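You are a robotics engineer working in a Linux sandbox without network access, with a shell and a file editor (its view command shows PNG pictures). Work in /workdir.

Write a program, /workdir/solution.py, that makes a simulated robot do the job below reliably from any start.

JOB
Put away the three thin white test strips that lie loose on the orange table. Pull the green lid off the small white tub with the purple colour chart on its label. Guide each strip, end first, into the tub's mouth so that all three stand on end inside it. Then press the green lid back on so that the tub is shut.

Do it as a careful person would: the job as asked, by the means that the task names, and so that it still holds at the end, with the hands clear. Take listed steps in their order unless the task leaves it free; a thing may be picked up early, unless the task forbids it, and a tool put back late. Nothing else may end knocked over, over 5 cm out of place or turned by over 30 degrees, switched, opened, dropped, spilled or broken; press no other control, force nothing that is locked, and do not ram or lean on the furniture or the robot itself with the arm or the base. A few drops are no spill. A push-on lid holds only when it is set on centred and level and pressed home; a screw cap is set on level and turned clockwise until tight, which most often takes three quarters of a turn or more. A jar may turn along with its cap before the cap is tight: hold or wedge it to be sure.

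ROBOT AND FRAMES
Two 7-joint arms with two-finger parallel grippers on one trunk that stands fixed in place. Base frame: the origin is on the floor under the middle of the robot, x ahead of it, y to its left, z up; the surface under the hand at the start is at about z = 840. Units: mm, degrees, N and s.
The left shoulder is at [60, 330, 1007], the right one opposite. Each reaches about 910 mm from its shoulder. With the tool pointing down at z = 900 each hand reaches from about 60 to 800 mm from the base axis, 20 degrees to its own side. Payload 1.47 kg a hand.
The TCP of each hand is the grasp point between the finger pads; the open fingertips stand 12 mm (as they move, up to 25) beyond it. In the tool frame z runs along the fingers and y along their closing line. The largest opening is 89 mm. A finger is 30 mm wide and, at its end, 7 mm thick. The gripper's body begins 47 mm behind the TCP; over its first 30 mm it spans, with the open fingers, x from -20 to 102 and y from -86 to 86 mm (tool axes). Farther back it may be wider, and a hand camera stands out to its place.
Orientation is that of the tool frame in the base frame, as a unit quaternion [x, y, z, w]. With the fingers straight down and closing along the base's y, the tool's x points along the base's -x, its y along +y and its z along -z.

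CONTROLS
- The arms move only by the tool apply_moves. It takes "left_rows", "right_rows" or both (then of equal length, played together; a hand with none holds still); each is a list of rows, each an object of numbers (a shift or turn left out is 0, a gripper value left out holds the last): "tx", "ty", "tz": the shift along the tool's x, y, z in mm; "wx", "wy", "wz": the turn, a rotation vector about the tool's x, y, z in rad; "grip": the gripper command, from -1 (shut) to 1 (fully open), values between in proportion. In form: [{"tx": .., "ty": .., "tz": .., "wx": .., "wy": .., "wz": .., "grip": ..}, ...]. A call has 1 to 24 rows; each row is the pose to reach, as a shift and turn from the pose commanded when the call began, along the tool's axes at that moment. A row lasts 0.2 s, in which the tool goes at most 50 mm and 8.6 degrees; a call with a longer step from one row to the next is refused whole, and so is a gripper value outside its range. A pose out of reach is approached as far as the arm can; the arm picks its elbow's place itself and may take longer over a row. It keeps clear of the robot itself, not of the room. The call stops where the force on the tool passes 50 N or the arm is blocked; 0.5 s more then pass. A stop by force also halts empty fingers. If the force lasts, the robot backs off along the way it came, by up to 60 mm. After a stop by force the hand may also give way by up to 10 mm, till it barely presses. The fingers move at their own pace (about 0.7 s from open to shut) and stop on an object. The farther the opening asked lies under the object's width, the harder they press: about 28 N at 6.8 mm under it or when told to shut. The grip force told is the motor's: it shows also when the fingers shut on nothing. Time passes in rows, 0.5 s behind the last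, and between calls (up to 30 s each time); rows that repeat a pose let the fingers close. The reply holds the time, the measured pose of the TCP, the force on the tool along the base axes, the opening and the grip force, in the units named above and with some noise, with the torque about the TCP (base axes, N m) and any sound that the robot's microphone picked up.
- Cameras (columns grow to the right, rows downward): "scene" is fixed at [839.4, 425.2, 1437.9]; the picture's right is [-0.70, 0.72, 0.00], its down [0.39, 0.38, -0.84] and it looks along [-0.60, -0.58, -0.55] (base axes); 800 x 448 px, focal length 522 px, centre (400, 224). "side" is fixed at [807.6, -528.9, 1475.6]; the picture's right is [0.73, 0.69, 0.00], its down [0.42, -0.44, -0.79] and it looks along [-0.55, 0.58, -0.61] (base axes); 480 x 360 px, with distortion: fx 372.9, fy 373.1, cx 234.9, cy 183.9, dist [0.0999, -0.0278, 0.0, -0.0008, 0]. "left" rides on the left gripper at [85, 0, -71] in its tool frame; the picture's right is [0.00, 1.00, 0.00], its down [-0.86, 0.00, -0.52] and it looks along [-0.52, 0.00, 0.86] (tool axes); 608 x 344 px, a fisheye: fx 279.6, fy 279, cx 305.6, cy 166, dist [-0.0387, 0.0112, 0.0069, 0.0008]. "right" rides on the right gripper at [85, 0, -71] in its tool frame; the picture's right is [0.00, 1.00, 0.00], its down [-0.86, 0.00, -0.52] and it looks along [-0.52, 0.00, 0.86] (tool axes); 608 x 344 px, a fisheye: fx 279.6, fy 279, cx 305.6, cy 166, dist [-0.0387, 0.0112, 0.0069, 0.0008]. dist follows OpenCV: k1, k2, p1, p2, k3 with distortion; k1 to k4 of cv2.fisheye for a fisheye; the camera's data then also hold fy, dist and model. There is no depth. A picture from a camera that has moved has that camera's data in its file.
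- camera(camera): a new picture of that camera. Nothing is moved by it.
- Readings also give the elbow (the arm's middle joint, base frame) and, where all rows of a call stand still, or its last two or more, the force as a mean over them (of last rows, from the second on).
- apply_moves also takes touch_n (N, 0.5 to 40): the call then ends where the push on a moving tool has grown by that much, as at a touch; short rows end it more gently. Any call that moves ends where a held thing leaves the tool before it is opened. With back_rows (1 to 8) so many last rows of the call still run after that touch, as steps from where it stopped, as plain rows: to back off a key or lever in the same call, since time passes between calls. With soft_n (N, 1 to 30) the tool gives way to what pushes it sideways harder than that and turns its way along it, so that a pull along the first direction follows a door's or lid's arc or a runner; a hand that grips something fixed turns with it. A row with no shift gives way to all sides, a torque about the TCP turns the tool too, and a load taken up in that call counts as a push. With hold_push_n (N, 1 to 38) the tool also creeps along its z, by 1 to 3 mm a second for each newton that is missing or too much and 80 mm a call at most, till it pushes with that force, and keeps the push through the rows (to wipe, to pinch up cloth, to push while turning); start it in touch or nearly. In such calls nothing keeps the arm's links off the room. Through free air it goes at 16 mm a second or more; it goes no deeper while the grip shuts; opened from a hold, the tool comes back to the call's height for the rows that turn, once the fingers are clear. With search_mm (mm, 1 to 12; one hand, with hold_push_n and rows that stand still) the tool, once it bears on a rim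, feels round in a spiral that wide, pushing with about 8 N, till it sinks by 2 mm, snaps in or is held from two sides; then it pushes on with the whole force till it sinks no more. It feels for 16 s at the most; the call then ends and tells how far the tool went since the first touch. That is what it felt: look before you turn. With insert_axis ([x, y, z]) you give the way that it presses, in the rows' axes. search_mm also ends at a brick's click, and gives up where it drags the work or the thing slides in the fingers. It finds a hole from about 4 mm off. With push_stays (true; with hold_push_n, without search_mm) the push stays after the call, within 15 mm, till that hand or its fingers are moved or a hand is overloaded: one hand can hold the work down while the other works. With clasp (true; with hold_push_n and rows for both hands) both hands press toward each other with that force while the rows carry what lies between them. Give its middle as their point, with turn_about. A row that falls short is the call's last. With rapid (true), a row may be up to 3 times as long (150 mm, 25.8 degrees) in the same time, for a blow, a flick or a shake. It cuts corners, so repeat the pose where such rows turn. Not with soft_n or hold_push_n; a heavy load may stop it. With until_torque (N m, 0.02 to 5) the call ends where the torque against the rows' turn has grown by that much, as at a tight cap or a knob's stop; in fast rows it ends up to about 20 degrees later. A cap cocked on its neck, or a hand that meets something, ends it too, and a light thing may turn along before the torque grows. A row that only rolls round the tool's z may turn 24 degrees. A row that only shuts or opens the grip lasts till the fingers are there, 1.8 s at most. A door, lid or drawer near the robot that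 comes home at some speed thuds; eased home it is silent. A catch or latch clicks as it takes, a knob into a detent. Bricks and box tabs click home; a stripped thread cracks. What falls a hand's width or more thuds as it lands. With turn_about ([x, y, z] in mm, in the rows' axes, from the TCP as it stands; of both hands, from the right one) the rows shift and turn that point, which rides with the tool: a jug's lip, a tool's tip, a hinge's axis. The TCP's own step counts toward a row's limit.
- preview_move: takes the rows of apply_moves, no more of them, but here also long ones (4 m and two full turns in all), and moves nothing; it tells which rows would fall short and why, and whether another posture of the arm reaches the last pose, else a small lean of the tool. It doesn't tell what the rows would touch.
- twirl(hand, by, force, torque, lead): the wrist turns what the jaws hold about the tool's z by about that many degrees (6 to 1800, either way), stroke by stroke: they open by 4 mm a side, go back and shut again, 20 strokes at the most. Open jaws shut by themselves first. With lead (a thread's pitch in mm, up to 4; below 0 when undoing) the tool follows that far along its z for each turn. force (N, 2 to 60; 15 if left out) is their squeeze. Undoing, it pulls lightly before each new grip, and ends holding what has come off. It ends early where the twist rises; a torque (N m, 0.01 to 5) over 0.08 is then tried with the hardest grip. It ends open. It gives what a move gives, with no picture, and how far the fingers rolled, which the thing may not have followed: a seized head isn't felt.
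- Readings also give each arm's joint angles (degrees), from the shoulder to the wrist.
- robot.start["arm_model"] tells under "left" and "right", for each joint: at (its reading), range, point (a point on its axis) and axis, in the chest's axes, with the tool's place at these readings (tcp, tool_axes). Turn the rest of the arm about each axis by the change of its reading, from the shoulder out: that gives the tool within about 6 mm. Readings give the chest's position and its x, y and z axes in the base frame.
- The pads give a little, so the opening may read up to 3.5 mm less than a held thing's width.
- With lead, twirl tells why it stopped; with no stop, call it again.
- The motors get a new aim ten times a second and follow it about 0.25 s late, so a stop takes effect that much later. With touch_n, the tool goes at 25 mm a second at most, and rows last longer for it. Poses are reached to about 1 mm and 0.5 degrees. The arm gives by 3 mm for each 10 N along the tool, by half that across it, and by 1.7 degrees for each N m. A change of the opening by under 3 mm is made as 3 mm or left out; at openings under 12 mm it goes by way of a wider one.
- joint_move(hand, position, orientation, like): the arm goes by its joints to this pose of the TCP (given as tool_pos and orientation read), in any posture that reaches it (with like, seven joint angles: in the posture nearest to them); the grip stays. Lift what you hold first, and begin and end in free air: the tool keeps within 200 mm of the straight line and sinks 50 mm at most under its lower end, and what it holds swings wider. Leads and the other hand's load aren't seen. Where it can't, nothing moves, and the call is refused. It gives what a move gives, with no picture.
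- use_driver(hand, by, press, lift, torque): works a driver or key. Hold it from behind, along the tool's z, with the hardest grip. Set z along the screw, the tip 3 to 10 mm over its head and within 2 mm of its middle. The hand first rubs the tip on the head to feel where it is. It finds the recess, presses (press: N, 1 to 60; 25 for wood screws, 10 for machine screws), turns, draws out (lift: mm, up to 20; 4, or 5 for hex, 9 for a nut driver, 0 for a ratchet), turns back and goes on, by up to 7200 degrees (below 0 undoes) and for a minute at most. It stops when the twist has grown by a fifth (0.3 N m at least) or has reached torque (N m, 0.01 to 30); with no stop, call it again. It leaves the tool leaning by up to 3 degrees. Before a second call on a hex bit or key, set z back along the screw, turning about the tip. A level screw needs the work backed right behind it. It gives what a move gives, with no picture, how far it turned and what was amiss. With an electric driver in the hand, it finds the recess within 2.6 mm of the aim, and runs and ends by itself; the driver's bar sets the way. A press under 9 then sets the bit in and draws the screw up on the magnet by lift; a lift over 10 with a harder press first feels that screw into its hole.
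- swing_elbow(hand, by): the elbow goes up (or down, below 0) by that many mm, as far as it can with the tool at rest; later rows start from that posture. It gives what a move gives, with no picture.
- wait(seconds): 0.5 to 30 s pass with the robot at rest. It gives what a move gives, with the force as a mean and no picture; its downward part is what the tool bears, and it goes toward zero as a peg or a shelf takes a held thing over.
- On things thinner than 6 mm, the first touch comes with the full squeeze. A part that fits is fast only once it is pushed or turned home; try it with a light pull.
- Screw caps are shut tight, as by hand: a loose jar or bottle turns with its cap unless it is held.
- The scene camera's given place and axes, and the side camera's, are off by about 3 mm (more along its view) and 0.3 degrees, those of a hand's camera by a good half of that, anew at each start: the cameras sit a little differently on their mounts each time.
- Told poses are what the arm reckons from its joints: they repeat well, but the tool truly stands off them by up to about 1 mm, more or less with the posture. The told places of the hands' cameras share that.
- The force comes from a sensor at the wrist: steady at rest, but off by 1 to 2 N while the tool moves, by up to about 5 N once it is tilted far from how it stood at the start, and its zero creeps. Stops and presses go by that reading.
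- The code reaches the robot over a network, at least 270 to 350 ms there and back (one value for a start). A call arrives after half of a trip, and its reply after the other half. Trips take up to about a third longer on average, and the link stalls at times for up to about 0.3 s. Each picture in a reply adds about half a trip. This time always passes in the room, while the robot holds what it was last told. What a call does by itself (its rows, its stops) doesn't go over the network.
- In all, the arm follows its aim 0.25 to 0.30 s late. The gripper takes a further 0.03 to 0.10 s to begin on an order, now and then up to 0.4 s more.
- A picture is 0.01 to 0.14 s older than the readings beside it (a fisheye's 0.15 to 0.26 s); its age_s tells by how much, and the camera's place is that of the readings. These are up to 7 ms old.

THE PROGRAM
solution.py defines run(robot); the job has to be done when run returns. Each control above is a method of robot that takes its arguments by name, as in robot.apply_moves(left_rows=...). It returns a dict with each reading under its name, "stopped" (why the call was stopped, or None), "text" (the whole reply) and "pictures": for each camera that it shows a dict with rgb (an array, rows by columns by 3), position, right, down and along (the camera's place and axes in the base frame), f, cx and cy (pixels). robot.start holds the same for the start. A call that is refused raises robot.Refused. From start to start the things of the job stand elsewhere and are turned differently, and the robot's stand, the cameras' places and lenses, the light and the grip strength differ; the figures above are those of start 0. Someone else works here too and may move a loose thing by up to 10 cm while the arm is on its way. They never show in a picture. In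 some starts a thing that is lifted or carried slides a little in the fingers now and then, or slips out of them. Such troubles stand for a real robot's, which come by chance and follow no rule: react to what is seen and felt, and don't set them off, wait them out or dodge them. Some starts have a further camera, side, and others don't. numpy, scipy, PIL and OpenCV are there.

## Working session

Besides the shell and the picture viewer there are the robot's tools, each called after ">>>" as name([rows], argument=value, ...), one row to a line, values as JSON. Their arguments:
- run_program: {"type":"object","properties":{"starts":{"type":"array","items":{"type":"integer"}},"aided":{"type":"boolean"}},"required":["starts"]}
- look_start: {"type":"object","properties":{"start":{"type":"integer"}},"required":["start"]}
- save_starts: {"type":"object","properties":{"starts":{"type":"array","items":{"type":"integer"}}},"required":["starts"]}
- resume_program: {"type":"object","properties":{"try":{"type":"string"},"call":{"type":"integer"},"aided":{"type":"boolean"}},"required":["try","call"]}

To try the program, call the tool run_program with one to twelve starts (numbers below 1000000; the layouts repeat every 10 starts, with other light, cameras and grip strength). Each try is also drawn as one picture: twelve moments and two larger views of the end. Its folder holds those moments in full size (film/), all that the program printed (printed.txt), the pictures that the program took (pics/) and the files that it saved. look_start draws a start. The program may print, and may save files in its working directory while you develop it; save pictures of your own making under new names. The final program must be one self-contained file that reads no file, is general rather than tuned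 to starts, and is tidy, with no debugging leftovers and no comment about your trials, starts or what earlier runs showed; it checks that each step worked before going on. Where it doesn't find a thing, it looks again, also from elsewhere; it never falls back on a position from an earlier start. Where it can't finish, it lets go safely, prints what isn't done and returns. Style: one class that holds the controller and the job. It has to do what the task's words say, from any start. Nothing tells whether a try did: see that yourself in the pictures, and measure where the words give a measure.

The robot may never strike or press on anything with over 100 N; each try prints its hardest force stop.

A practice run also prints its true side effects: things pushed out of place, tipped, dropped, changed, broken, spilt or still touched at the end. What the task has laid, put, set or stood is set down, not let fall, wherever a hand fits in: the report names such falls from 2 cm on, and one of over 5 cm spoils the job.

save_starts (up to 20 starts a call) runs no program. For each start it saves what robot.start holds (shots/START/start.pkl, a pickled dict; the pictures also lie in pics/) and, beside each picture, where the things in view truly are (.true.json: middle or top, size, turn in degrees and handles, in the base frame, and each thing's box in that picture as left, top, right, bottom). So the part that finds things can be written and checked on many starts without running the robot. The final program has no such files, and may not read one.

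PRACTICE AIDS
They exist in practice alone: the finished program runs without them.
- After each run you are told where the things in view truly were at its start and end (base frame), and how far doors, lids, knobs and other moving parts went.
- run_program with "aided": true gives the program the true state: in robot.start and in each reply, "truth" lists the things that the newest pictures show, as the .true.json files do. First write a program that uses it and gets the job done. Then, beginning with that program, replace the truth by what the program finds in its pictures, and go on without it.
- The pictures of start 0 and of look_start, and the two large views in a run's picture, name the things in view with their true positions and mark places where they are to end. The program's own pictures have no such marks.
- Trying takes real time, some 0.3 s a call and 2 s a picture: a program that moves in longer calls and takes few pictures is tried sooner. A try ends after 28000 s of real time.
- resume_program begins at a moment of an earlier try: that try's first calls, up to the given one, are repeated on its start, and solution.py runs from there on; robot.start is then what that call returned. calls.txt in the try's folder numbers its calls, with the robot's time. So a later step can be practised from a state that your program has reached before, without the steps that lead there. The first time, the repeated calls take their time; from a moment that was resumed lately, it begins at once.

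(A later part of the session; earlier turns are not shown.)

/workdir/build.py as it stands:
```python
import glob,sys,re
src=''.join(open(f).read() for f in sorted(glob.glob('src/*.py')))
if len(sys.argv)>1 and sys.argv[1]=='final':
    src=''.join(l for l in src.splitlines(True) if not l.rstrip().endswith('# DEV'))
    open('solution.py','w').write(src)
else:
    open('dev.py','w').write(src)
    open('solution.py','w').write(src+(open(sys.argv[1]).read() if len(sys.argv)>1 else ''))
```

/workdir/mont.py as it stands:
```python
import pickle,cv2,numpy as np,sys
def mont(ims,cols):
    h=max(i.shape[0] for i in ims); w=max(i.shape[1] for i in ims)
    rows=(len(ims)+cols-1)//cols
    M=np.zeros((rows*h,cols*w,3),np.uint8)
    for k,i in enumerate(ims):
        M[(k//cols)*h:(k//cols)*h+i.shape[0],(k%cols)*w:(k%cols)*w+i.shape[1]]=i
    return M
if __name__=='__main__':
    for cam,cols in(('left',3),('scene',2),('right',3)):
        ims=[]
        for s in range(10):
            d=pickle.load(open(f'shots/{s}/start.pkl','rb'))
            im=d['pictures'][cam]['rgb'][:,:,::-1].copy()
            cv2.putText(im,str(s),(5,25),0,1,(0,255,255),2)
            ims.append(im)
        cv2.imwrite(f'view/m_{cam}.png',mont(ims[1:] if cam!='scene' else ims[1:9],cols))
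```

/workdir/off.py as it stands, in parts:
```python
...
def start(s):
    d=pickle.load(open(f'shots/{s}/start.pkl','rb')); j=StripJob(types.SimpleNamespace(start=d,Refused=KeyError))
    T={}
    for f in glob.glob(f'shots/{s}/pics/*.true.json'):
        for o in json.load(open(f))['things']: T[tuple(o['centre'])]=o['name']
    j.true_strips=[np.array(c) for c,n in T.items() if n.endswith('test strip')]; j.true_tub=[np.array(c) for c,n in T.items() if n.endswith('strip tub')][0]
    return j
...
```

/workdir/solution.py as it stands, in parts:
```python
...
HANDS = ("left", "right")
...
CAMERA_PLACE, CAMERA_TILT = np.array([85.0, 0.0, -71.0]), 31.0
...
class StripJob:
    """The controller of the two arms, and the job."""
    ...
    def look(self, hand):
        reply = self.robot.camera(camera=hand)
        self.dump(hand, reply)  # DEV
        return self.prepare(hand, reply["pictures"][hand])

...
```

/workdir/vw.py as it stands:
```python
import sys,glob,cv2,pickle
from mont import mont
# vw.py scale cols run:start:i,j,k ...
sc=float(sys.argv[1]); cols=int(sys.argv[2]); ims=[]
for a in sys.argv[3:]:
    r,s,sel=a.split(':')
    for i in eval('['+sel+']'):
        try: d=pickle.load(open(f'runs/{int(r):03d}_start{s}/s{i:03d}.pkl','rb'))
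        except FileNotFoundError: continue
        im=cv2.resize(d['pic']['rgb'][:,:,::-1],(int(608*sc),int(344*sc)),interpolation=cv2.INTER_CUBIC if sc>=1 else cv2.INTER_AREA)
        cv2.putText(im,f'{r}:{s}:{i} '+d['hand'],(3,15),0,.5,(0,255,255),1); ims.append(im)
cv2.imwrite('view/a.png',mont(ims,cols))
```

>>> run_program(starts=[20,30,31,32,33,34,35,36,37,39,25,27], aided=true)

```text
start 20: the program ran to its end; ended at 364 s after 166 calls; force stops 0; side effects: none; picture: runs/028_start20/film.png
truly, at the start (base frame, mm): chlorine strip tub middle [432.0, 51.0, 884.0], turned -18.0 degrees; chlorine test strip middle [464.0, 123.0, 842.0], turned -10.0 degrees; chlorine test strip middle [484.0, -117.0, 842.0], turned 170.0 degrees; chlorine test strip middle [504.0, -227.0, 842.0], turned -10.0 degrees; chlorine strip tub lid middle [432.0, 51.0, 924.0], turned -18.0 degrees; lab beaker middle [660.0, -210.0, 887.0], turned -90.0 degrees; sample cell middle [650.0, -30.0, 872.0], turned -90.0 degrees; sample cell middle [662.0, -68.0, 872.0], turned -90.0 degrees; sample cell middle [674.0, -106.0, 872.0], turned -90.0 degrees; scrubbing brush middle [650.0, 283.0, 882.0], turned -86.0 degrees
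truly, at the end (base frame, mm): chlorine strip tub middle [433.0, 50.0, 884.0], turned -18.0 degrees; chlorine test strip middle [431.0, 53.0, 880.0], turned -8.0 degrees; biofilm spray trigger middle [660.0, -523.0, 1065.0], turned to -0.0 degrees (shut 0.0, open 20.0); chlorine strip tub lid middle [433.0, 50.0, 924.0], turned -18.0 degrees
truly, parts that move: biofilm spray trigger turns from 0 (shut) to 20 (open) degrees: -0 at the start, -0 to -0 on the way, -0 at the end; power key slides from 0 (shut) to 2 (open) mm: -0 at the start, -0 to -0 on the way, -0 at the end; zero key slides from 0 (shut) to 2 (open) mm: -0 at the start, -0 to -0 on the way, -0 at the end; read key slides from 0 (shut) to 2 (open) mm: -0 at the start, -0 to -0 on the way, -0 at the end; meter hood turns from 0 (shut) to 105 (open) degrees: -0 at the start, -0 to -0 on the way, -0 at the end
Done: the strips stand in the tub and it is shut.

start 30: the program ran to its end; ended at 376 s after 167 calls; force stops 0; side effects: none; picture: runs/028_start30/film.png
truly, at the start (base frame, mm): chlorine strip tub middle [432.0, 51.0, 884.0], turned -18.0 degrees; chlorine test strip middle [464.0, 123.0, 842.0], turned -10.0 degrees; chlorine test strip middle [484.0, -117.0, 842.0], turned 170.0 degrees; chlorine test strip middle [504.0, -227.0, 842.0], turned -10.0 degrees; chlorine strip tub lid middle [432.0, 51.0, 924.0], turned -18.0 degrees
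truly, at the end (base frame, mm): chlorine strip tub middle [433.0, 51.0, 884.0], turned -18.0 degrees; biofilm spray trigger middle [660.0, -523.0, 1065.0], turned to -0.0 degrees (shut 0.0, open 20.0); chlorine strip tub lid middle [433.0, 51.0, 924.0], turned -17.0 degrees
truly, parts that move: biofilm spray trigger turns from 0 (shut) to 20 (open) degrees: -0 at the start, -0 to -0 on the way, -0 at the end; power key slides from 0 (shut) to 2 (open) mm: -0 at the start, -0 to -0 on the way, -0 at the end; zero key slides from 0 (shut) to 2 (open) mm: -0 at the start, -0 to -0 on the way, -0 at the end; read key slides from 0 (shut) to 2 (open) mm: -0 at the start, -0 to -0 on the way, -0 at the end; meter hood turns from 0 (shut) to 105 (open) degrees: -0 at the start, -0 to -0 on the way, -0 at the end
Done: the strips stand in the tub and it is shut.

start 31: the program ran to its end; ended at 439 s after 195 calls; force stops 0; side effects: none; picture: runs/028_start31/film.png
truly, at the start (base frame, mm): chlorine strip tub middle [377.0, 143.0, 884.0], turned 14.0 degrees; chlorine test strip middle [464.0, 173.0, 842.0], turned -10.0 degrees; chlorine test strip middle [484.0, -67.0, 842.0], turned 170.0 degrees; chlorine test strip middle [504.0, -177.0, 842.0], turned -10.0 degrees; chlorine strip tub lid middle [377.0, 143.0, 924.0], turned 14.0 degrees
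truly, at the end (base frame, mm): chlorine strip tub middle [385.0, 138.0, 884.0], turned 16.0 degrees; chlorine test strip middle [387.0, 140.0, 878.0], turned 63.0 degrees; chlorine test strip middle [388.0, 138.0, 878.0], turned 25.0 degrees; chlorine test strip middle [384.0, 139.0, 878.0], turned -88.0 degrees; biofilm spray trigger middle [660.0, -473.0, 1065.0], turned to -0.0 degrees (shut 0.0, open 20.0); chlorine strip tub lid middle [385.0, 138.0, 924.0], turned 15.0 degrees; biofilm spray middle [660.0, -510.0, 975.0], turned -90.0 degrees
truly, parts that move: biofilm spray trigger turns from 0 (shut) to 20 (open) degrees: -0 at the start, -0 to -0 on the way, -0 at the end; power key slides from 0 (shut) to 2 (open) mm: -0 at the start, -0 to -0 on the way, -0 at the end; zero key slides from 0 (shut) to 2 (open) mm: -0 at the start, -0 to -0 on the way, -0 at the end; read key slides from 0 (shut) to 2 (open) mm: -0 at the start, -0 to -0 on the way, -0 at the end; meter hood turns from 0 (shut) to 105 (open) degrees: -0 at the start, -0 to -0 on the way, -0 at the end
Setback: the strip did not go into the tub.
Done: the strips stand in the tub and it is shut.

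start 32: the program ran to its end; ended at 361 s after 167 calls; force stops 0; side effects: none; picture: runs/028_start32/film.png
truly, at the start (base frame, mm): chlorine strip tub middle [562.0, 255.0, 884.0], turned 66.0 degrees; chlorine test strip middle [464.0, 223.0, 842.0], turned -10.0 degrees; chlorine test strip middle [484.0, -17.0, 842.0], turned 170.0 degrees; chlorine test strip middle [504.0, -127.0, 842.0], turned -10.0 degrees; chlorine strip tub lid middle [562.0, 255.0, 924.0], turned 66.0 degrees; scrubbing brush middle [650.0, 383.0, 882.0], turned -86.0 degrees; grout brush middle [664.0, 198.0, 848.0], turned -90.0 degrees; lab beaker middle [660.0, -110.0, 887.0], turned -90.0 degrees
truly, at the end (base frame, mm): chlorine strip tub middle [562.0, 256.0, 884.0], turned 67.0 degrees; chlorine test strip middle [563.0, 257.0, 878.0], turned -140.0 degrees; chlorine test strip middle [563.0, 268.0, 881.0], turned -114.0 degrees; biofilm spray trigger middle [660.0, -423.0, 1065.0], turned to -0.0 degrees (shut 0.0, open 20.0); chlorine strip tub lid middle [562.0, 256.0, 924.0], turned 22.0 degrees; biofilm spray middle [660.0, -460.0, 975.0], turned -90.0 degrees
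truly, parts that move: biofilm spray trigger turns from 0 (shut) to 20 (open) degrees: -0 at the start, -0 to -0 on the way, -0 at the end; power key slides from 0 (shut) to 2 (open) mm: -0 at the start, -0 to -0 on the way, -0 at the end; zero key slides from 0 (shut) to 2 (open) mm: -0 at the start, -0 to -0 on the way, -0 at the end; read key slides from 0 (shut) to 2 (open) mm: -0 at the start, -0 to -0 on the way, -0 at the end; meter hood turns from 0 (shut) to 105 (open) degrees: -0 at the start, -0 to -0 on the way, -0 at the end
Done: the strips stand in the tub and it is shut.

start 33: the program ran to its end; ended at 801 s after 360 calls; force stops 0; side effects: none; picture: runs/028_start33/film.png
truly, at the start (base frame, mm): chlorine strip tub middle [423.0, 147.0, 884.0], turned -121.0 degrees; chlorine test strip middle [414.0, 223.0, 842.0], turned -10.0 degrees; chlorine test strip middle [434.0, -17.0, 842.0], turned 170.0 degrees; chlorine test strip middle [454.0, -127.0, 842.0], turned -10.0 degrees; chlorine strip tub lid middle [423.0, 147.0, 924.0], turned -121.0 degrees; lab beaker middle [610.0, -110.0, 887.0], turned -90.0 degrees; sample cell middle [624.0, -6.0, 872.0], turned -90.0 degrees; sample cell middle [612.0, 32.0, 872.0], turned -90.0 degrees; biofilm spray trigger middle [610.0, -423.0, 1065.0], turned to -0.0 degrees (shut 0.0, open 20.0); sample cell middle [600.0, 70.0, 872.0], turned -90.0 degrees; grout brush middle [614.0, 198.0, 848.0], turned -90.0 degrees; scrubbing brush middle [600.0, 383.0, 882.0], turned -86.0 degrees; power key middle [610.0, -282.0, 878.0], slid to -0.0 (shut 0.0, open 2.0)
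truly, at the end (base frame, mm): chlorine strip tub middle [426.0, 155.0, 884.0], turned -119.0 degrees; chlorine test strip middle [428.0, 153.0, 878.0], turned -61.0 degrees; chlorine test strip middle [426.0, 155.0, 878.0], turned -93.0 degrees; chlorine test strip middle [424.0, 157.0, 878.0], turned 108.0 degrees; biofilm spray trigger middle [610.0, -423.0, 1065.0], turned to -0.0 degrees (shut 0.0, open 20.0); chlorine strip tub lid middle [426.0, 155.0, 924.0], turned -116.0 degrees; biofilm spray middle [610.0, -460.0, 975.0], turned -90.0 degrees; scrubbing brush middle [600.0, 383.0, 882.0], turned -86.0 degrees; read key middle [610.0, -338.0, 878.0], slid to -0.0 (shut 0.0, open 2.0); zero key middle [610.0, -310.0, 878.0], slid to -0.0 (shut 0.0, open 2.0); power key middle [610.0, -282.0, 878.0], slid to -0.0 (shut 0.0, open 2.0)
truly, parts that move: biofilm spray trigger turns from 0 (shut) to 20 (open) degrees: -0 at the start, -0 to -0 on the way, -0 at the end; power key slides from 0 (shut) to 2 (open) mm: -0 at the start, -0 to -0 on the way, -0 at the end; read key slides from 0 (shut) to 2 (open) mm: -0 at the start, -0 to -0 on the way, -0 at the end; zero key slides from 0 (shut) to 2 (open) mm: -0 at the start, -0 to -0 on the way, -0 at the end; meter hood turns from 0 (shut) to 105 (open) degrees: -0 at the start, -0 to -0 on the way, -0 at the end
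Setback: something slipped from the left hand.
Setback: no strip lies where one was seen.
Setback: something slipped from the right hand.
Setback: the lid did not go home.
Setback: the tub is not where it was.
Done: the strips stand in the tub and it is shut.

start 34: the program ran to its end; ended at 366 s after 167 calls; force stops 0; side effects: none; picture: runs/028_start34/film.png
truly, at the start (base frame, mm): chlorine strip tub middle [457.0, 150.0, 884.0], turned 166.0 degrees; chlorine test strip middle [464.0, 223.0, 842.0], turned -10.0 degrees; chlorine test strip middle [484.0, -17.0, 842.0], turned 170.0 degrees; chlorine test strip middle [504.0, -127.0, 842.0], turned -10.0 degrees; chlorine strip tub lid middle [457.0, 150.0, 924.0], turned 166.0 degrees
truly, at the end (base frame, mm): chlorine strip tub middle [457.0, 149.0, 884.0], turned 166.0 degrees; chlorine test strip middle [460.0, 146.0, 878.0], turned -38.0 degrees; chlorine test strip middle [460.0, 149.0, 878.0], turned 8.0 degrees; chlorine test strip middle [458.0, 151.0, 878.0], turned -119.0 degrees; biofilm spray trigger middle [660.0, -423.0, 1065.0], turned to -0.0 degrees (shut 0.0, open 20.0); chlorine strip tub lid middle [457.0, 149.0, 924.0], turned 166.0 degrees; biofilm spray middle [660.0, -460.0, 975.0], turned -90.0 degrees
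truly, parts that move: biofilm spray trigger turns from 0 (shut) to 20 (open) degrees: -0 at the start, -0 to -0 on the way, -0 at the end; power key slides from 0 (shut) to 2 (open) mm: -0 at the start, -0 to -0 on the way, -0 at the end; zero key slides from 0 (shut) to 2 (open) mm: -0 at the start, -0 to -0 on the way, -0 at the end; read key slides from 0 (shut) to 2 (open) mm: -0 at the start, -0 to -0 on the way, -0 at the end; meter hood turns from 0 (shut) to 105 (open) degrees: -0 at the start, -0 to -0 on the way, -0 at the end
Done: the strips stand in the tub and it is shut.

start 35: the program ran to its end; ended at 508 s after 221 calls; force stops 0; side effects: none; picture: runs/028_start35/film.png
truly, at the start (base frame, mm): chlorine strip tub middle [360.0, 186.0, 884.0], turned -45.0 degrees; chlorine test strip middle [464.0, 123.0, 842.0], turned -10.0 degrees; chlorine test strip middle [484.0, -117.0, 842.0], turned 170.0 degrees; chlorine test strip middle [504.0, -227.0, 842.0], turned -10.0 degrees; chlorine strip tub lid middle [360.0, 186.0, 924.0], turned -45.0 degrees; sample cell middle [650.0, -30.0, 872.0], turned -90.0 degrees; sample cell middle [662.0, -68.0, 872.0], turned -90.0 degrees; sample cell middle [674.0, -106.0, 872.0], turned -90.0 degrees; lab beaker middle [660.0, -210.0, 887.0], turned -90.0 degrees; scrubbing brush middle [650.0, 283.0, 882.0], turned -86.0 degrees; grout brush middle [664.0, 98.0, 848.0], turned -90.0 degrees
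truly, at the end (base frame, mm): chlorine strip tub middle [360.0, 184.0, 884.0], turned -45.0 degrees; chlorine test strip middle [372.0, 185.0, 881.0], turned -85.0 degrees; chlorine test strip middle [360.0, 183.0, 878.0], turned 56.0 degrees; chlorine strip tub lid middle [360.0, 184.0, 924.0], turned -45.0 degrees; biofilm spray trigger middle [660.0, -523.0, 1065.0], turned to -0.0 degrees (shut 0.0, open 20.0)
truly, parts that move: biofilm spray trigger turns from 0 (shut) to 20 (open) degrees: -0 at the start, -0 to -0 on the way, -0 at the end; power key slides from 0 (shut) to 2 (open) mm: -0 at the start, -0 to -0 on the way, -0 at the end; zero key slides from 0 (shut) to 2 (open) mm: -0 at the start, -0 to -0 on the way, -0 at the end; read key slides from 0 (shut) to 2 (open) mm: -0 at the start, -0 to -0 on the way, -0 at the end; meter hood turns from 0 (shut) to 105 (open) degrees: -0 at the start, -0 to -0 on the way, -0 at the end
Setback: no strip lies where one was seen.
Setback: something slipped from the right hand.
Setback: something slipped from the right hand.
Done: the strips stand in the tub and it is shut.

start 36: the program ran to its end; ended at 357 s after 166 calls; force stops 0; side effects: none; picture: runs/028_start36/film.png
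truly, at the start (base frame, mm): chlorine strip tub middle [386.0, 123.0, 884.0], turned -117.0 degrees; chlorine test strip middle [464.0, 223.0, 842.0], turned -10.0 degrees; chlorine test strip middle [484.0, -17.0, 842.0], turned 170.0 degrees; chlorine test strip middle [504.0, -127.0, 842.0], turned -10.0 degrees; chlorine strip tub lid middle [386.0, 123.0, 924.0], turned -117.0 degrees; lab beaker middle [660.0, -110.0, 887.0], turned -90.0 degrees
truly, at the end (base frame, mm): chlorine strip tub middle [387.0, 123.0, 884.0], turned -117.0 degrees; chlorine test strip middle [392.0, 123.0, 879.0], turned -33.0 degrees; biofilm spray trigger middle [660.0, -423.0, 1065.0], turned to -0.0 degrees (shut 0.0, open 20.0); chlorine strip tub lid middle [387.0, 123.0, 924.0], turned -117.0 degrees; biofilm spray middle [660.0, -460.0, 975.0], turned -90.0 degrees
truly, parts that move: biofilm spray trigger turns from 0 (shut) to 20 (open) degrees: -0 at the start, -0 to -0 on the way, -0 at the end; power key slides from 0 (shut) to 2 (open) mm: -0 at the start, -0 to -0 on the way, -0 at the end; zero key slides from 0 (shut) to 2 (open) mm: -0 at the start, -0 to -0 on the way, -0 at the end; read key slides from 0 (shut) to 2 (open) mm: -0 at the start, -0 to -0 on the way, -0 at the end; meter hood turns from 0 (shut) to 105 (open) degrees: -0 at the start, -0 to -0 on the way, -0 at the end
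Done: the strips stand in the tub and it is shut.

start 37: the program ran to its end; ended at 392 s after 180 calls; force stops 0; side effects: none; picture: runs/028_start37/film.png
truly, at the start (base frame, mm): chlorine strip tub middle [568.0, 258.0, 884.0], turned -9.0 degrees; chlorine test strip middle [464.0, 173.0, 842.0], turned -10.0 degrees; chlorine test strip middle [484.0, -67.0, 842.0], turned 170.0 degrees; chlorine test strip middle [504.0, -177.0, 842.0], turned -10.0 degrees; chlorine strip tub lid middle [568.0, 258.0, 924.0], turned -9.0 degrees; lab beaker middle [660.0, -160.0, 887.0], turned -90.0 degrees; sample cell middle [650.0, 20.0, 872.0], turned -90.0 degrees; sample cell middle [662.0, -18.0, 872.0], turned -90.0 degrees; sample cell middle [674.0, -56.0, 872.0], turned -90.0 degrees
truly, at the end (base frame, mm): chlorine strip tub middle [569.0, 259.0, 884.0], turned -9.0 degrees; chlorine test strip middle [568.0, 250.0, 881.0], turned -40.0 degrees; chlorine test strip middle [569.0, 257.0, 878.0], turned -85.0 degrees; biofilm spray trigger middle [660.0, -473.0, 1065.0], turned to -0.0 degrees (shut 0.0, open 20.0); chlorine strip tub lid middle [569.0, 259.0, 924.0], turned -63.0 degrees; biofilm spray middle [660.0, -510.0, 975.0], turned -90.0 degrees
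truly, parts that move: biofilm spray trigger turns from 0 (shut) to 20 (open) degrees: -0 at the start, -0 to -0 on the way, -0 at the end; power key slides from 0 (shut) to 2 (open) mm: -0 at the start, -0 to -0 on the way, -0 at the end; zero key slides from 0 (shut) to 2 (open) mm: -0 at the start, -0 to -0 on the way, -0 at the end; read key slides from 0 (shut) to 2 (open) mm: -0 at the start, -0 to -0 on the way, -0 at the end; meter hood turns from 0 (shut) to 105 (open) degrees: -0 at the start, -0 to -0 on the way, -0 at the end
Setback: no strip lies where one was seen.
Done: the strips stand in the tub and it is shut.

start 39: the program ran to its end; ended at 361 s after 166 calls; force stops 0; side effects: none; picture: runs/028_start39/film.png
truly, at the start (base frame, mm): chlorine strip tub middle [495.0, 91.0, 884.0], turned 80.0 degrees; chlorine test strip middle [414.0, 173.0, 842.0], turned -10.0 degrees; chlorine test strip middle [434.0, -67.0, 842.0], turned 170.0 degrees; chlorine test strip middle [454.0, -177.0, 842.0], turned -10.0 degrees; chlorine strip tub lid middle [495.0, 91.0, 924.0], turned 80.0 degrees; lab beaker middle [610.0, -160.0, 887.0], turned -90.0 degrees; sample cell middle [612.0, -18.0, 872.0], turned -90.0 degrees; sample cell middle [624.0, -56.0, 872.0], turned -90.0 degrees; sample cell middle [600.0, 20.0, 872.0], turned -90.0 degrees; power key middle [610.0, -332.0, 878.0], slid to -0.0 (shut 0.0, open 2.0); biofilm spray trigger middle [610.0, -473.0, 1065.0], turned to -0.0 degrees (shut 0.0, open 20.0); zero key middle [610.0, -360.0, 878.0], slid to -0.0 (shut 0.0, open 2.0)
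truly, at the end (base frame, mm): chlorine strip tub middle [495.0, 92.0, 884.0], turned 81.0 degrees; chlorine test strip middle [494.0, 94.0, 878.0], turned 125.0 degrees; chlorine test strip middle [494.0, 92.0, 878.0], turned -53.0 degrees; chlorine test strip middle [496.0, 95.0, 878.0], turned -84.0 degrees; biofilm spray trigger middle [610.0, -473.0, 1065.0], turned to -0.0 degrees (shut 0.0, open 20.0); biofilm spray middle [610.0, -510.0, 975.0], turned -90.0 degrees; scrubbing brush middle [600.0, 333.0, 882.0], turned -86.0 degrees; chlorine strip tub lid middle [495.0, 92.0, 924.0], turned 80.0 degrees; zero key middle [610.0, -360.0, 878.0], slid to -0.0 (shut 0.0, open 2.0); read key middle [610.0, -388.0, 878.0], slid to -0.0 (shut 0.0, open 2.0); power key middle [610.0, -332.0, 878.0], slid to -0.0 (shut 0.0, open 2.0)
truly, parts that move: power key slides from 0 (shut) to 2 (open) mm: -0 at the start, -0 to -0 on the way, -0 at the end; biofilm spray trigger turns from 0 (shut) to 20 (open) degrees: -0 at the start, -0 to -0 on the way, -0 at the end; zero key slides from 0 (shut) to 2 (open) mm: -0 at the start, -0 to -0 on the way, -0 at the end; read key slides from 0 (shut) to 2 (open) mm: -0 at the start, -0 to -0 on the way, -0 at the end; meter hood turns from 0 (shut) to 105 (open) degrees: -0 at the start, -0 to -0 on the way, -0 at the end
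Done: the strips stand in the tub and it is shut.

start 25: the program ran to its end; ended at 408 s after 173 calls; force stops 0; side effects: none; picture: runs/028_start25/film.png
truly, at the start (base frame, mm): chlorine strip tub middle [360.0, 186.0, 884.0], turned -45.0 degrees; chlorine test strip middle [464.0, 123.0, 842.0], turned -10.0 degrees; chlorine test strip middle [484.0, -117.0, 842.0], turned 170.0 degrees; chlorine test strip middle [504.0, -227.0, 842.0], turned -10.0 degrees; chlorine strip tub lid middle [360.0, 186.0, 924.0], turned -45.0 degrees; lab beaker middle [660.0, -210.0, 887.0], turned -90.0 degrees; sample cell middle [650.0, -30.0, 872.0], turned -90.0 degrees; sample cell middle [662.0, -68.0, 872.0], turned -90.0 degrees
truly, at the end (base frame, mm): chlorine strip tub middle [361.0, 185.0, 884.0], turned -45.0 degrees; chlorine test strip middle [364.0, 189.0, 879.0], turned 90.0 degrees; chlorine strip tub lid middle [361.0, 185.0, 924.0], turned -45.0 degrees; biofilm spray trigger middle [660.0, -523.0, 1065.0], turned to -0.0 degrees (shut 0.0, open 20.0)
truly, parts that move: biofilm spray trigger turns from 0 (shut) to 20 (open) degrees: -0 at the start, -0 to -0 on the way, -0 at the end; power key slides from 0 (shut) to 2 (open) mm: -0 at the start, -0 to -0 on the way, -0 at the end; zero key slides from 0 (shut) to 2 (open) mm: -0 at the start, -0 to -0 on the way, -0 at the end; read key slides from 0 (shut) to 2 (open) mm: -0 at the start, -0 to -0 on the way, -0 at the end; meter hood turns from 0 (shut) to 105 (open) degrees: -0 at the start, -0 to -0 on the way, -0 at the end
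Setback: no strip lies where one was seen.
Done: the strips stand in the tub and it is shut.

start 27: the program ran to its end; ended at 500 s after 229 calls; force stops 0; side effects: none; picture: runs/028_start27/film.png
truly, at the start (base frame, mm): chlorine strip tub middle [568.0, 258.0, 884.0], turned -9.0 degrees; chlorine test strip middle [464.0, 173.0, 842.0], turned -10.0 degrees; chlorine test strip middle [484.0, -67.0, 842.0], turned 170.0 degrees; chlorine test strip middle [504.0, -177.0, 842.0], turned -10.0 degrees; lab beaker middle [660.0, -160.0, 887.0], turned -90.0 degrees; chlorine strip tub lid middle [568.0, 258.0, 924.0], turned -9.0 degrees; sample cell middle [662.0, -18.0, 872.0], turned -90.0 degrees; sample cell middle [650.0, 20.0, 872.0], turned -90.0 degrees; sample cell middle [674.0, -56.0, 872.0], turned -90.0 degrees; power key middle [660.0, -332.0, 878.0], slid to -0.0 (shut 0.0, open 2.0)
truly, at the end (base frame, mm): chlorine strip tub middle [564.0, 268.0, 884.0], turned -9.0 degrees; chlorine test strip middle [565.0, 270.0, 878.0], turned -51.0 degrees; chlorine test strip middle [570.0, 257.0, 881.0], turned -146.0 degrees; chlorine test strip middle [565.0, 266.0, 878.0], turned -84.0 degrees; biofilm spray trigger middle [660.0, -473.0, 1065.0], turned to -0.0 degrees (shut 0.0, open 20.0); chlorine strip tub lid middle [564.0, 268.0, 924.0], turned -93.0 degrees; biofilm spray middle [660.0, -510.0, 975.0], turned -90.0 degrees
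truly, parts that move: power key slides from 0 (shut) to 2 (open) mm: -0 at the start, -0 to -0 on the way, -0 at the end; biofilm spray trigger turns from 0 (shut) to 20 (open) degrees: -0 at the start, -0 to -0 on the way, -0 at the end; zero key slides from 0 (shut) to 2 (open) mm: -0 at the start, -0 to -0 on the way, -0 at the end; read key slides from 0 (shut) to 2 (open) mm: -0 at the start, -0 to -0 on the way, -0 at the end; meter hood turns from 0 (shut) to 105 (open) degrees: -0 at the start, -0 to -0 on the way, -0 at the end
Setback: something slipped from the left hand.
Done: the strips stand in the tub and it is shut.
```

```bash
cd /workdir; f(){ grep -v "begin park\|    strip \[\|lid?\|mouth? 12\|pic [0-9]* [a-z]*$\|edge?" runs/028_start$1/log.txt | sed -e "s/the commanded pose.*}//" | cut -c1-210; }; echo ==31; f 31 | grep -B9 -A5 SETBACK; echo ==27; f 27 | grep -B9 -A2 "p tub" | tail -n +8 | head -60; echo ==33; f 33 | grep -B12 -A8 "go home"; f 33 | grep "p tub"
```

```text
==31
223   pic 22 left ['strip', [379, 144, 878], 164] ['strip', [378, 140, 879], 167]
223 survey [377.15 142.45 928.  ] False [450.65 309.85 853.  ] 1 2
230 begin get a view right 0.08 {'bearing': -11, 'elevation': 73} [ 21.  -6.  -0. 122.  -5.  58.  34.]
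242 begin take a strip right 3.11 {'azimuth': 150} [  25.   45.   11.   78.   54.   98. -127.]
252 table at [ 510.3 -140.3  865.4]
265 begin get a view left 1.86 {'bearing': 80, 'elevation': 45} [ -28.    1.    0.  127.   50.  104. -140.]
266   pic 26 left ['strip', [363, 150, 986], 160]
266    mouth? 20 [377.   142.45 928.  ] 0.87
266    held? 2.9 3.8 0.36
272 SETBACK the strip did not go into the tub
286 set down right [ 510.4 -140.7  866.4]
296   pic 27 left ['p tub', [385, 139, 884], 0] ['strip', [389, 139, 879], 169] ['strip', [388, 135, 880], 170]
296 survey [385.  139.1 928. ] False [450.5  310.35 853.  ] 1 2
303 begin get a view right 0.08 {'bearing': -11, 'elevation': 73} [ 21.  -6.  -0. 122.  -5.  58.  33.]
313 begin take a strip right 2.79 {'azimuth': 0} [ 43.  21.  38. 120. -94.  79. 135.]
==27
50 lid gripped 47.6 [ 0.4 -0.1  0.3]
56    reply left {'heard': 'pop'} [568.1 257.6 975.5] [0.2, 0.1, 0.2]
56 pulled 47.6 [0.2 0.1 0.2] [0.  0.5 0. ]
56   pic 9 right ['b lid', [568, 258, 958], 1]
64 set down left [506.5 428.7 864.5]
74 set down right [556.8 252.9 893.6]
84   pic 10 left ['p tub', [568, 259, 884], 0] ['b lid', [506, 429, 846], 0]
84 survey [571.2  256.25 928.  ] False [506.15 427.5  853.  ] 3 0
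91 begin get a view right 0.08 {'bearing': -9, 'elevation': 73} [ 34.  -0.  -0. 115.  -6.  60.  47.]
--
278    reply right {'heard': 'thud'} [ 558.1  258.1 1029.5] [-0.1, 0.5, 0.0]
285   pic 28 left ['strip', [573, 248, 881], 19] ['strip', [568, 257, 878], 37]
285 survey [570.7  256.55 928.  ] False [506.   427.85 853.  ] 0 3
293 begin hold the tub right 5.31 {'azimuth': 30} [  53.   43.    1.   91. -142.   40.  153.]
293    mouth? 20 [569.35 260.4  928.  ] 0.89
296    mouth? 20 [567.1 259.7 928. ] 0.82
298    mouth? 20 [568.45 259.4  928.  ] 0.76
302 holding [568.45 259.4  928.  ] 41.1 [0.  0.4 0.1]
304 begin reach the lid left 1.07 {'azimuth': 30} [ -2.  10.  10. 109.  -2.  61.  40.]
304   pic 33 left ['p tub', [569, 258, 884], 0] ['strip', [567, 267, 881], 24] ['strip', [569, 257, 878], 37]
311 lid gripped 47.3 [-0.5  0.   0.6]
314   pic 35 left ['b lid', [567, 259, 957], 0]
314 lid held [ -1.35  -0.5  -12.85] 0.78
320 lowered [-0.   -0.4  -1.25] [-0.5  0.4  1.1]
338    reply left {'the left tool went since the first touch': [-0.9, 5.4, 0.1]} [568.9 264.4 943.6] [-6.0, -9.6, 9.3]
338 searched [ -0.9    4.5  -10.25] [-6.  -9.6  9.3]
348 pressed 25 [6.15 1.9  8.4 ] [-0.9 -1.6  7.3]        
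350    reply left {'stopped': 'stopped in row 1 (left hand): the held thing left the tool;  [575.1 260.4 963.2] [-0.3, 0.0, 0.3]
350 SETBACK something slipped from the left hand
358 set down right [551.4 260.9 894.5]
368   pic 37 left ['p tub', [563, 266, 884], 0] ['strip', [561, 275, 881], 23] ['strip', [567, 256, 881], 19] ['strip', [563, 266, 878], 37] ['b lid', [563, 266, 925], 0]
368 survey [564.75 265.05 931.  ] True None 0 3
376 begin hold the tub right 4.54 {'azimuth': 30} [  54.   43.    1.   90. -140.   40.  152.]
385 holding [563.2  267.85 931.  ] 41.1 [0.3 0.2 0.1]
388 begin reach the lid left 0.15 {'azimuth': 30} [  7.   9.  -0. 112.   0.  59.  37.]
390   pic 42 left ['p tub', [563, 267, 884], 0] ['strip', [563, 270, 879], 32] ['strip', [567, 256, 881], 18] ['strip', [563, 265, 878], 37] ['b lid', [562, 267, 925], 0]
395 lid gripped 46.3 [-0.1  0.2  0.4]
400 pulled 46.3 [-0.2  0.4  0.1] [ 0.   0.4 -0.1]
--
418 set down right [552.2 261.8 894. ]
428   pic 44 left ['strip', [568, 257, 881], 18] ['strip', [563, 265, 878], 36] ['b lid', [502, 438, 846], 0]
428 survey [565.35 264.85 928.  ] False [501.85 436.15 853.  ] 0 3
437 begin hold the tub right 5.26 {'azimuth': 30} [  54.   43.    1.   90. -140.   40.  152.]
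437    mouth? 20 [563.5  268.85 928.  ] 0.93
439    mouth? 20 [562.85 268.85 928.  ] 0.79
442    mouth? 20 [563.35 269.   928.  ] 0.77
445 holding [563.35 269.   928.  ] 41.1 [0.  0.5 0. ]
447 begin reach the lid left 1.06 {'azimuth': 30} [ -3.   9.  11. 111.  -2.  61.  39.]
447   pic 49 left ['p tub', [563, 268, 884], 0] ['strip', [563, 270, 878], 34] ['strip', [568, 257, 881], 17]
454 lid gripped 47.3 [-0.4  0.   0.3]
457   pic 51 left ['b lid', [562, 268, 957], 0]
457 lid held [ -1.    0.7 -13. ] 0.77
466 lowered [ 0.25 -0.6  -9.8 ] [-0.4  0.2  0.9]
475    reply left {'heard': 'snap'} [564.7 269.4 955.7] [-0.6, 1.4, 2.0]
475 pressed 25 [ 1.35  0.4  -0.3 ] [-0.6  1.4  2. ]       snap
480 lid height [ 0.05 -0.8  -0.1 ] [-0.4  0.1  1.1]
481   pic 53 right ['p tub', [564, 267, 884], 0] ['strip', [565, 269, 878], 34] ['strip', [570, 257, 881], 17] ['strip', [565, 265, 878], 37] ['b lid', [565, 267, 925], 0]
489 set down right [553.8 262.1 894.8]
499   pic 54 left ['p tub', [564, 268, 884], 0] ['strip', [565, 270, 878], 34] ['strip', [565, 266, 878], 37] ['b lid', [564, 268, 924], 0]
499 survey [565.2  267.85 931.  ] True None 0 3
==33
582   pic 57 left ['strip', [425, 146, 878], 143] ['strip', [422, 147, 878], 35]
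586 lid gripped 47.3 [ 0.  -0.1  0.4]
589   pic 58 left ['strip', [422, 146, 878], 35] ['strip', [420, 151, 878], 16] ['b lid', [423, 147, 957], 0]
589 lid held [  0.35  -1.8  -13.5 ] 0.78
595 lowered [-0.2  -0.35 -1.9 ] [0.  0.3 0.7]
613    reply left {'the left tool went since the first touch': [-1.3, 5.8, 0.1]} [421.2 155.  943.6] [-4.2, -10.3, 8.6]
613 searched [ -1.     4.85 -10.9 ] [ -4.2 -10.3   8.6]
622    reply left {'heard': 'snap'} [422.5 157.9 949.7] [-0.3, -0.6, 0.5]
622 pressed 25 [-0.05  9.55 -6.3 ] [-0.3 -0.6  0.5]        snap
629 lid height [ 0.05  9.95 -6.1 ] [ 0.8 -1.8 -2.3]
630    reply left {'heard': 'pop'} [421.8 159.8 974.3] [0.0, 0.2, 0.1]
630   pic 60 right ['p tub', [427, 146, 884], 0] ['strip', [428, 144, 878], 143] ['strip', [426, 145, 878], 35] ['strip', [424, 150, 878], 16] ['b lid', [425, 149, 949], 0]
630 SETBACK the lid did not go home
638 set down right [428.5 135.2 894.1]
650   pic 61 left ['p tub', [425, 147, 884], 0] ['strip', [427, 146, 878], 144] ['strip', [424, 146, 878], 35] ['strip', [423, 151, 878], 16] ['b lid', [422, 153, 930], 24]
650 survey [424.4  145.15 931.  ] True None 0 3
659 begin hold the tub right 3.86 {'azimuth': 90} [  32.   22.    3.  127.  116.   63. -153.]
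661 SETBACK the tub is not where it was
671 survey [424.4  144.65 931.  ] True None 0 3
678 begin hold the tub right 3.87 {'azimuth': 15} [  73.   22.   -3.  127. -116.   63.  153.]
686 holding [426.2  155.15 931.  ] 40.8 [ 0.7 -0.1 -0.4]
11   pic 0 left ['p tub', [423, 147, 884], 0] ['strip', [414, 223, 842], 90] ['strip', [434, -17, 842], 90] ['strip', [454, -127, 842], 90] ['b lid', [423, 147, 924], 0]
45   pic 8 left ['p tub', [423, 148, 884], 0] ['b lid', [423, 148, 924], 0]
630   pic 60 right ['p tub', [427, 146, 884], 0] ['strip', [428, 144, 878], 143] ['strip', [426, 145, 878], 35] ['strip', [424, 150, 878], 16] ['b lid', [425, 149, 949], 0]
650   pic 61 left ['p tub', [425, 147, 884], 0] ['strip', [427, 146, 878], 144] ['strip', [424, 146, 878], 35] ['strip', [423, 151, 878], 16] ['b lid', [422, 153, 930], 24]
690   pic 70 left ['p tub', [425, 154, 884], 0] ['strip', [426, 153, 878], 144] ['strip', [424, 153, 878], 35] ['strip', [422, 158, 878], 16] ['b lid', [421, 161, 930], 24]
747   pic 77 left ['p tub', [425, 155, 884], 0] ['strip', [427, 154, 878], 144] ['strip', [424, 155, 878], 35] ['strip', [423, 159, 878], 16]
782   pic 81 right ['p tub', [426, 155, 884], 0] ['strip', [428, 153, 878], 144] ['strip', [426, 155, 878], 36] ['strip', [424, 157, 878], 16] ['b lid', [426, 154, 924], 0]
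```

```bash
cd /workdir && awk '$2>264 && $2<290' runs/028_start31/calls.txt; python3 build.py; cat >> solution.py <<'E'

def run(robot):
    j = StripJob.__new__(StripJob)
    j.robot, j.state, j.heard, j.parked = robot, robot.start, "", {}
    j.mount, j.table, j.tub, j.lid = {h: CAMERA_PLACE for h in HANDS}, 840., None, None
    print(robot.start["text"][:900])
    j.look("left"); j.look("right")
E
```

```text
114 264.9 s joint_move
115 266.2 s apply_moves
116 266.5 s camera
117 267.8 s apply_moves
118 272.1 s apply_moves
119 273.6 s apply_moves
120 279.3 s joint_move
121 284.4 s apply_moves
122 286.5 s apply_moves
123 288.0 s apply_moves
```

>>> resume_program(try="028_start31", call=118, aided=true)

```text
start 31: the program ran to its end; ended at 273 s after 2 calls; force stops 0; side effects: strip tub strip is still touched; picture: runs/029_start31/film.png
truly, at the start (base frame, mm): chlorine strip tub middle [377.0, 143.0, 884.0], turned 14.0 degrees; chlorine test strip middle [464.0, 173.0, 842.0], turned -10.0 degrees; chlorine test strip middle [484.0, -67.0, 842.0], turned 170.0 degrees; chlorine test strip middle [504.0, -177.0, 842.0], turned -10.0 degrees; chlorine strip tub lid middle [377.0, 143.0, 924.0], turned 14.0 degrees
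truly, at the end (base frame, mm): chlorine strip tub middle [385.0, 139.0, 884.0], turned 16.0 degrees; chlorine test strip middle [389.0, 139.0, 879.0], turned 61.0 degrees; chlorine test strip middle [388.0, 135.0, 880.0], turned 30.0 degrees; chlorine test strip middle [374.0, 144.0, 916.0], turned 150.0 degrees; chlorine strip tub lid middle [453.0, 308.0, 846.0], turned 14.0 degrees; scrubbing brush middle [650.0, 333.0, 882.0], turned -86.0 degrees; grout brush middle [664.0, 148.0, 848.0], turned -90.0 degrees; sample cell middle [650.0, 20.0, 872.0], turned -90.0 degrees; sample cell middle [662.0, -18.0, 872.0], turned -90.0 degrees; sample cell middle [674.0, -56.0, 872.0], turned -90.0 degrees; lab beaker middle [660.0, -160.0, 887.0], turned -90.0 degrees
truly, parts that move: biofilm spray trigger turns from 0 (shut) to 20 (open) degrees: -0 at the start, -0 to -0 on the way, -0 at the end; power key slides from 0 (shut) to 2 (open) mm: -0 at the start, -0 to -0 on the way, -0 at the end; zero key slides from 0 (shut) to 2 (open) mm: -0 at the start, -0 to -0 on the way, -0 at the end; read key slides from 0 (shut) to 2 (open) mm: -0 at the start, -0 to -0 on the way, -0 at the end; meter hood turns from 0 (shut) to 105 (open) degrees: -0 at the start, -0 to -0 on the way, -0 at the end
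time_s: 272.1
left_tool_pos: [402.2, 286.4, 1009.9]
left_orientation: [-0.527, 0.627, -0.368, -0.439]
left_ft_force: [-0.2, 0.1, -0.3]
left_wrist_torque: [-0.05, 0.0, 0.05]
left_opening: 88.9
left_finger_force: 0.0
left_joint angles: [-23.1, 0.7, -4.6, 127.4, 50.0, 103.9, -139.9]
left_elbow: [110.1, 356.0, 1298.9]
right_tool_pos: [384.1, 138.8, 958.3]
right_orientation: [0.21, 0.782, 0.152, -0.567]
right_ft_force: [-0.1, -3.3, -0.6]
right_wrist_torque: [0.17, 0.04, -0.42]
right_opening: 0.4
right_finger_force: 23.3
right_joint angles: [22.6, 43.9, 14.9, 77.8, 52.0, 97.6, -125.1]
right_elbow: [276.3, -225.9, 1182.9]
right joints allow a turn about the tool's z of: [300.0, -50.0]
chest position: [0.1, 0.2, 1007.0]
chest axes: [[1.0, 0.0, 0.0], [0.0, 1.0, 0.0], [0.0, 0.0, 1.0]]
stopped in row 17 (right hand): the force on the tool changed by as much as was asked; the commanded pose now lies
```

```bash
cd /workdir && python3 vw.py 1.3 2 28:31:26 29:31:0,1; for s in runs/02[4-8]*/log.txt; do grep -A14 "begin take a strip" $s | grep "begin take\|foot\|did not go into" | tr '\n' ' ' | grep -o "take a strip [a-z]* [0-9.]* {'azimuth': [-0-9]*}" ; done | awk '{print $4,$7}' | sort | uniq -c
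```

```text
      1 left -150}
     23 left -60}
      9 left -90}
      5 left 0}
     23 left 30}
      1 left 60}
     64 right 0}
      4 right 120}
     16 right 150}
     11 right 30}
      6 right 60}
```

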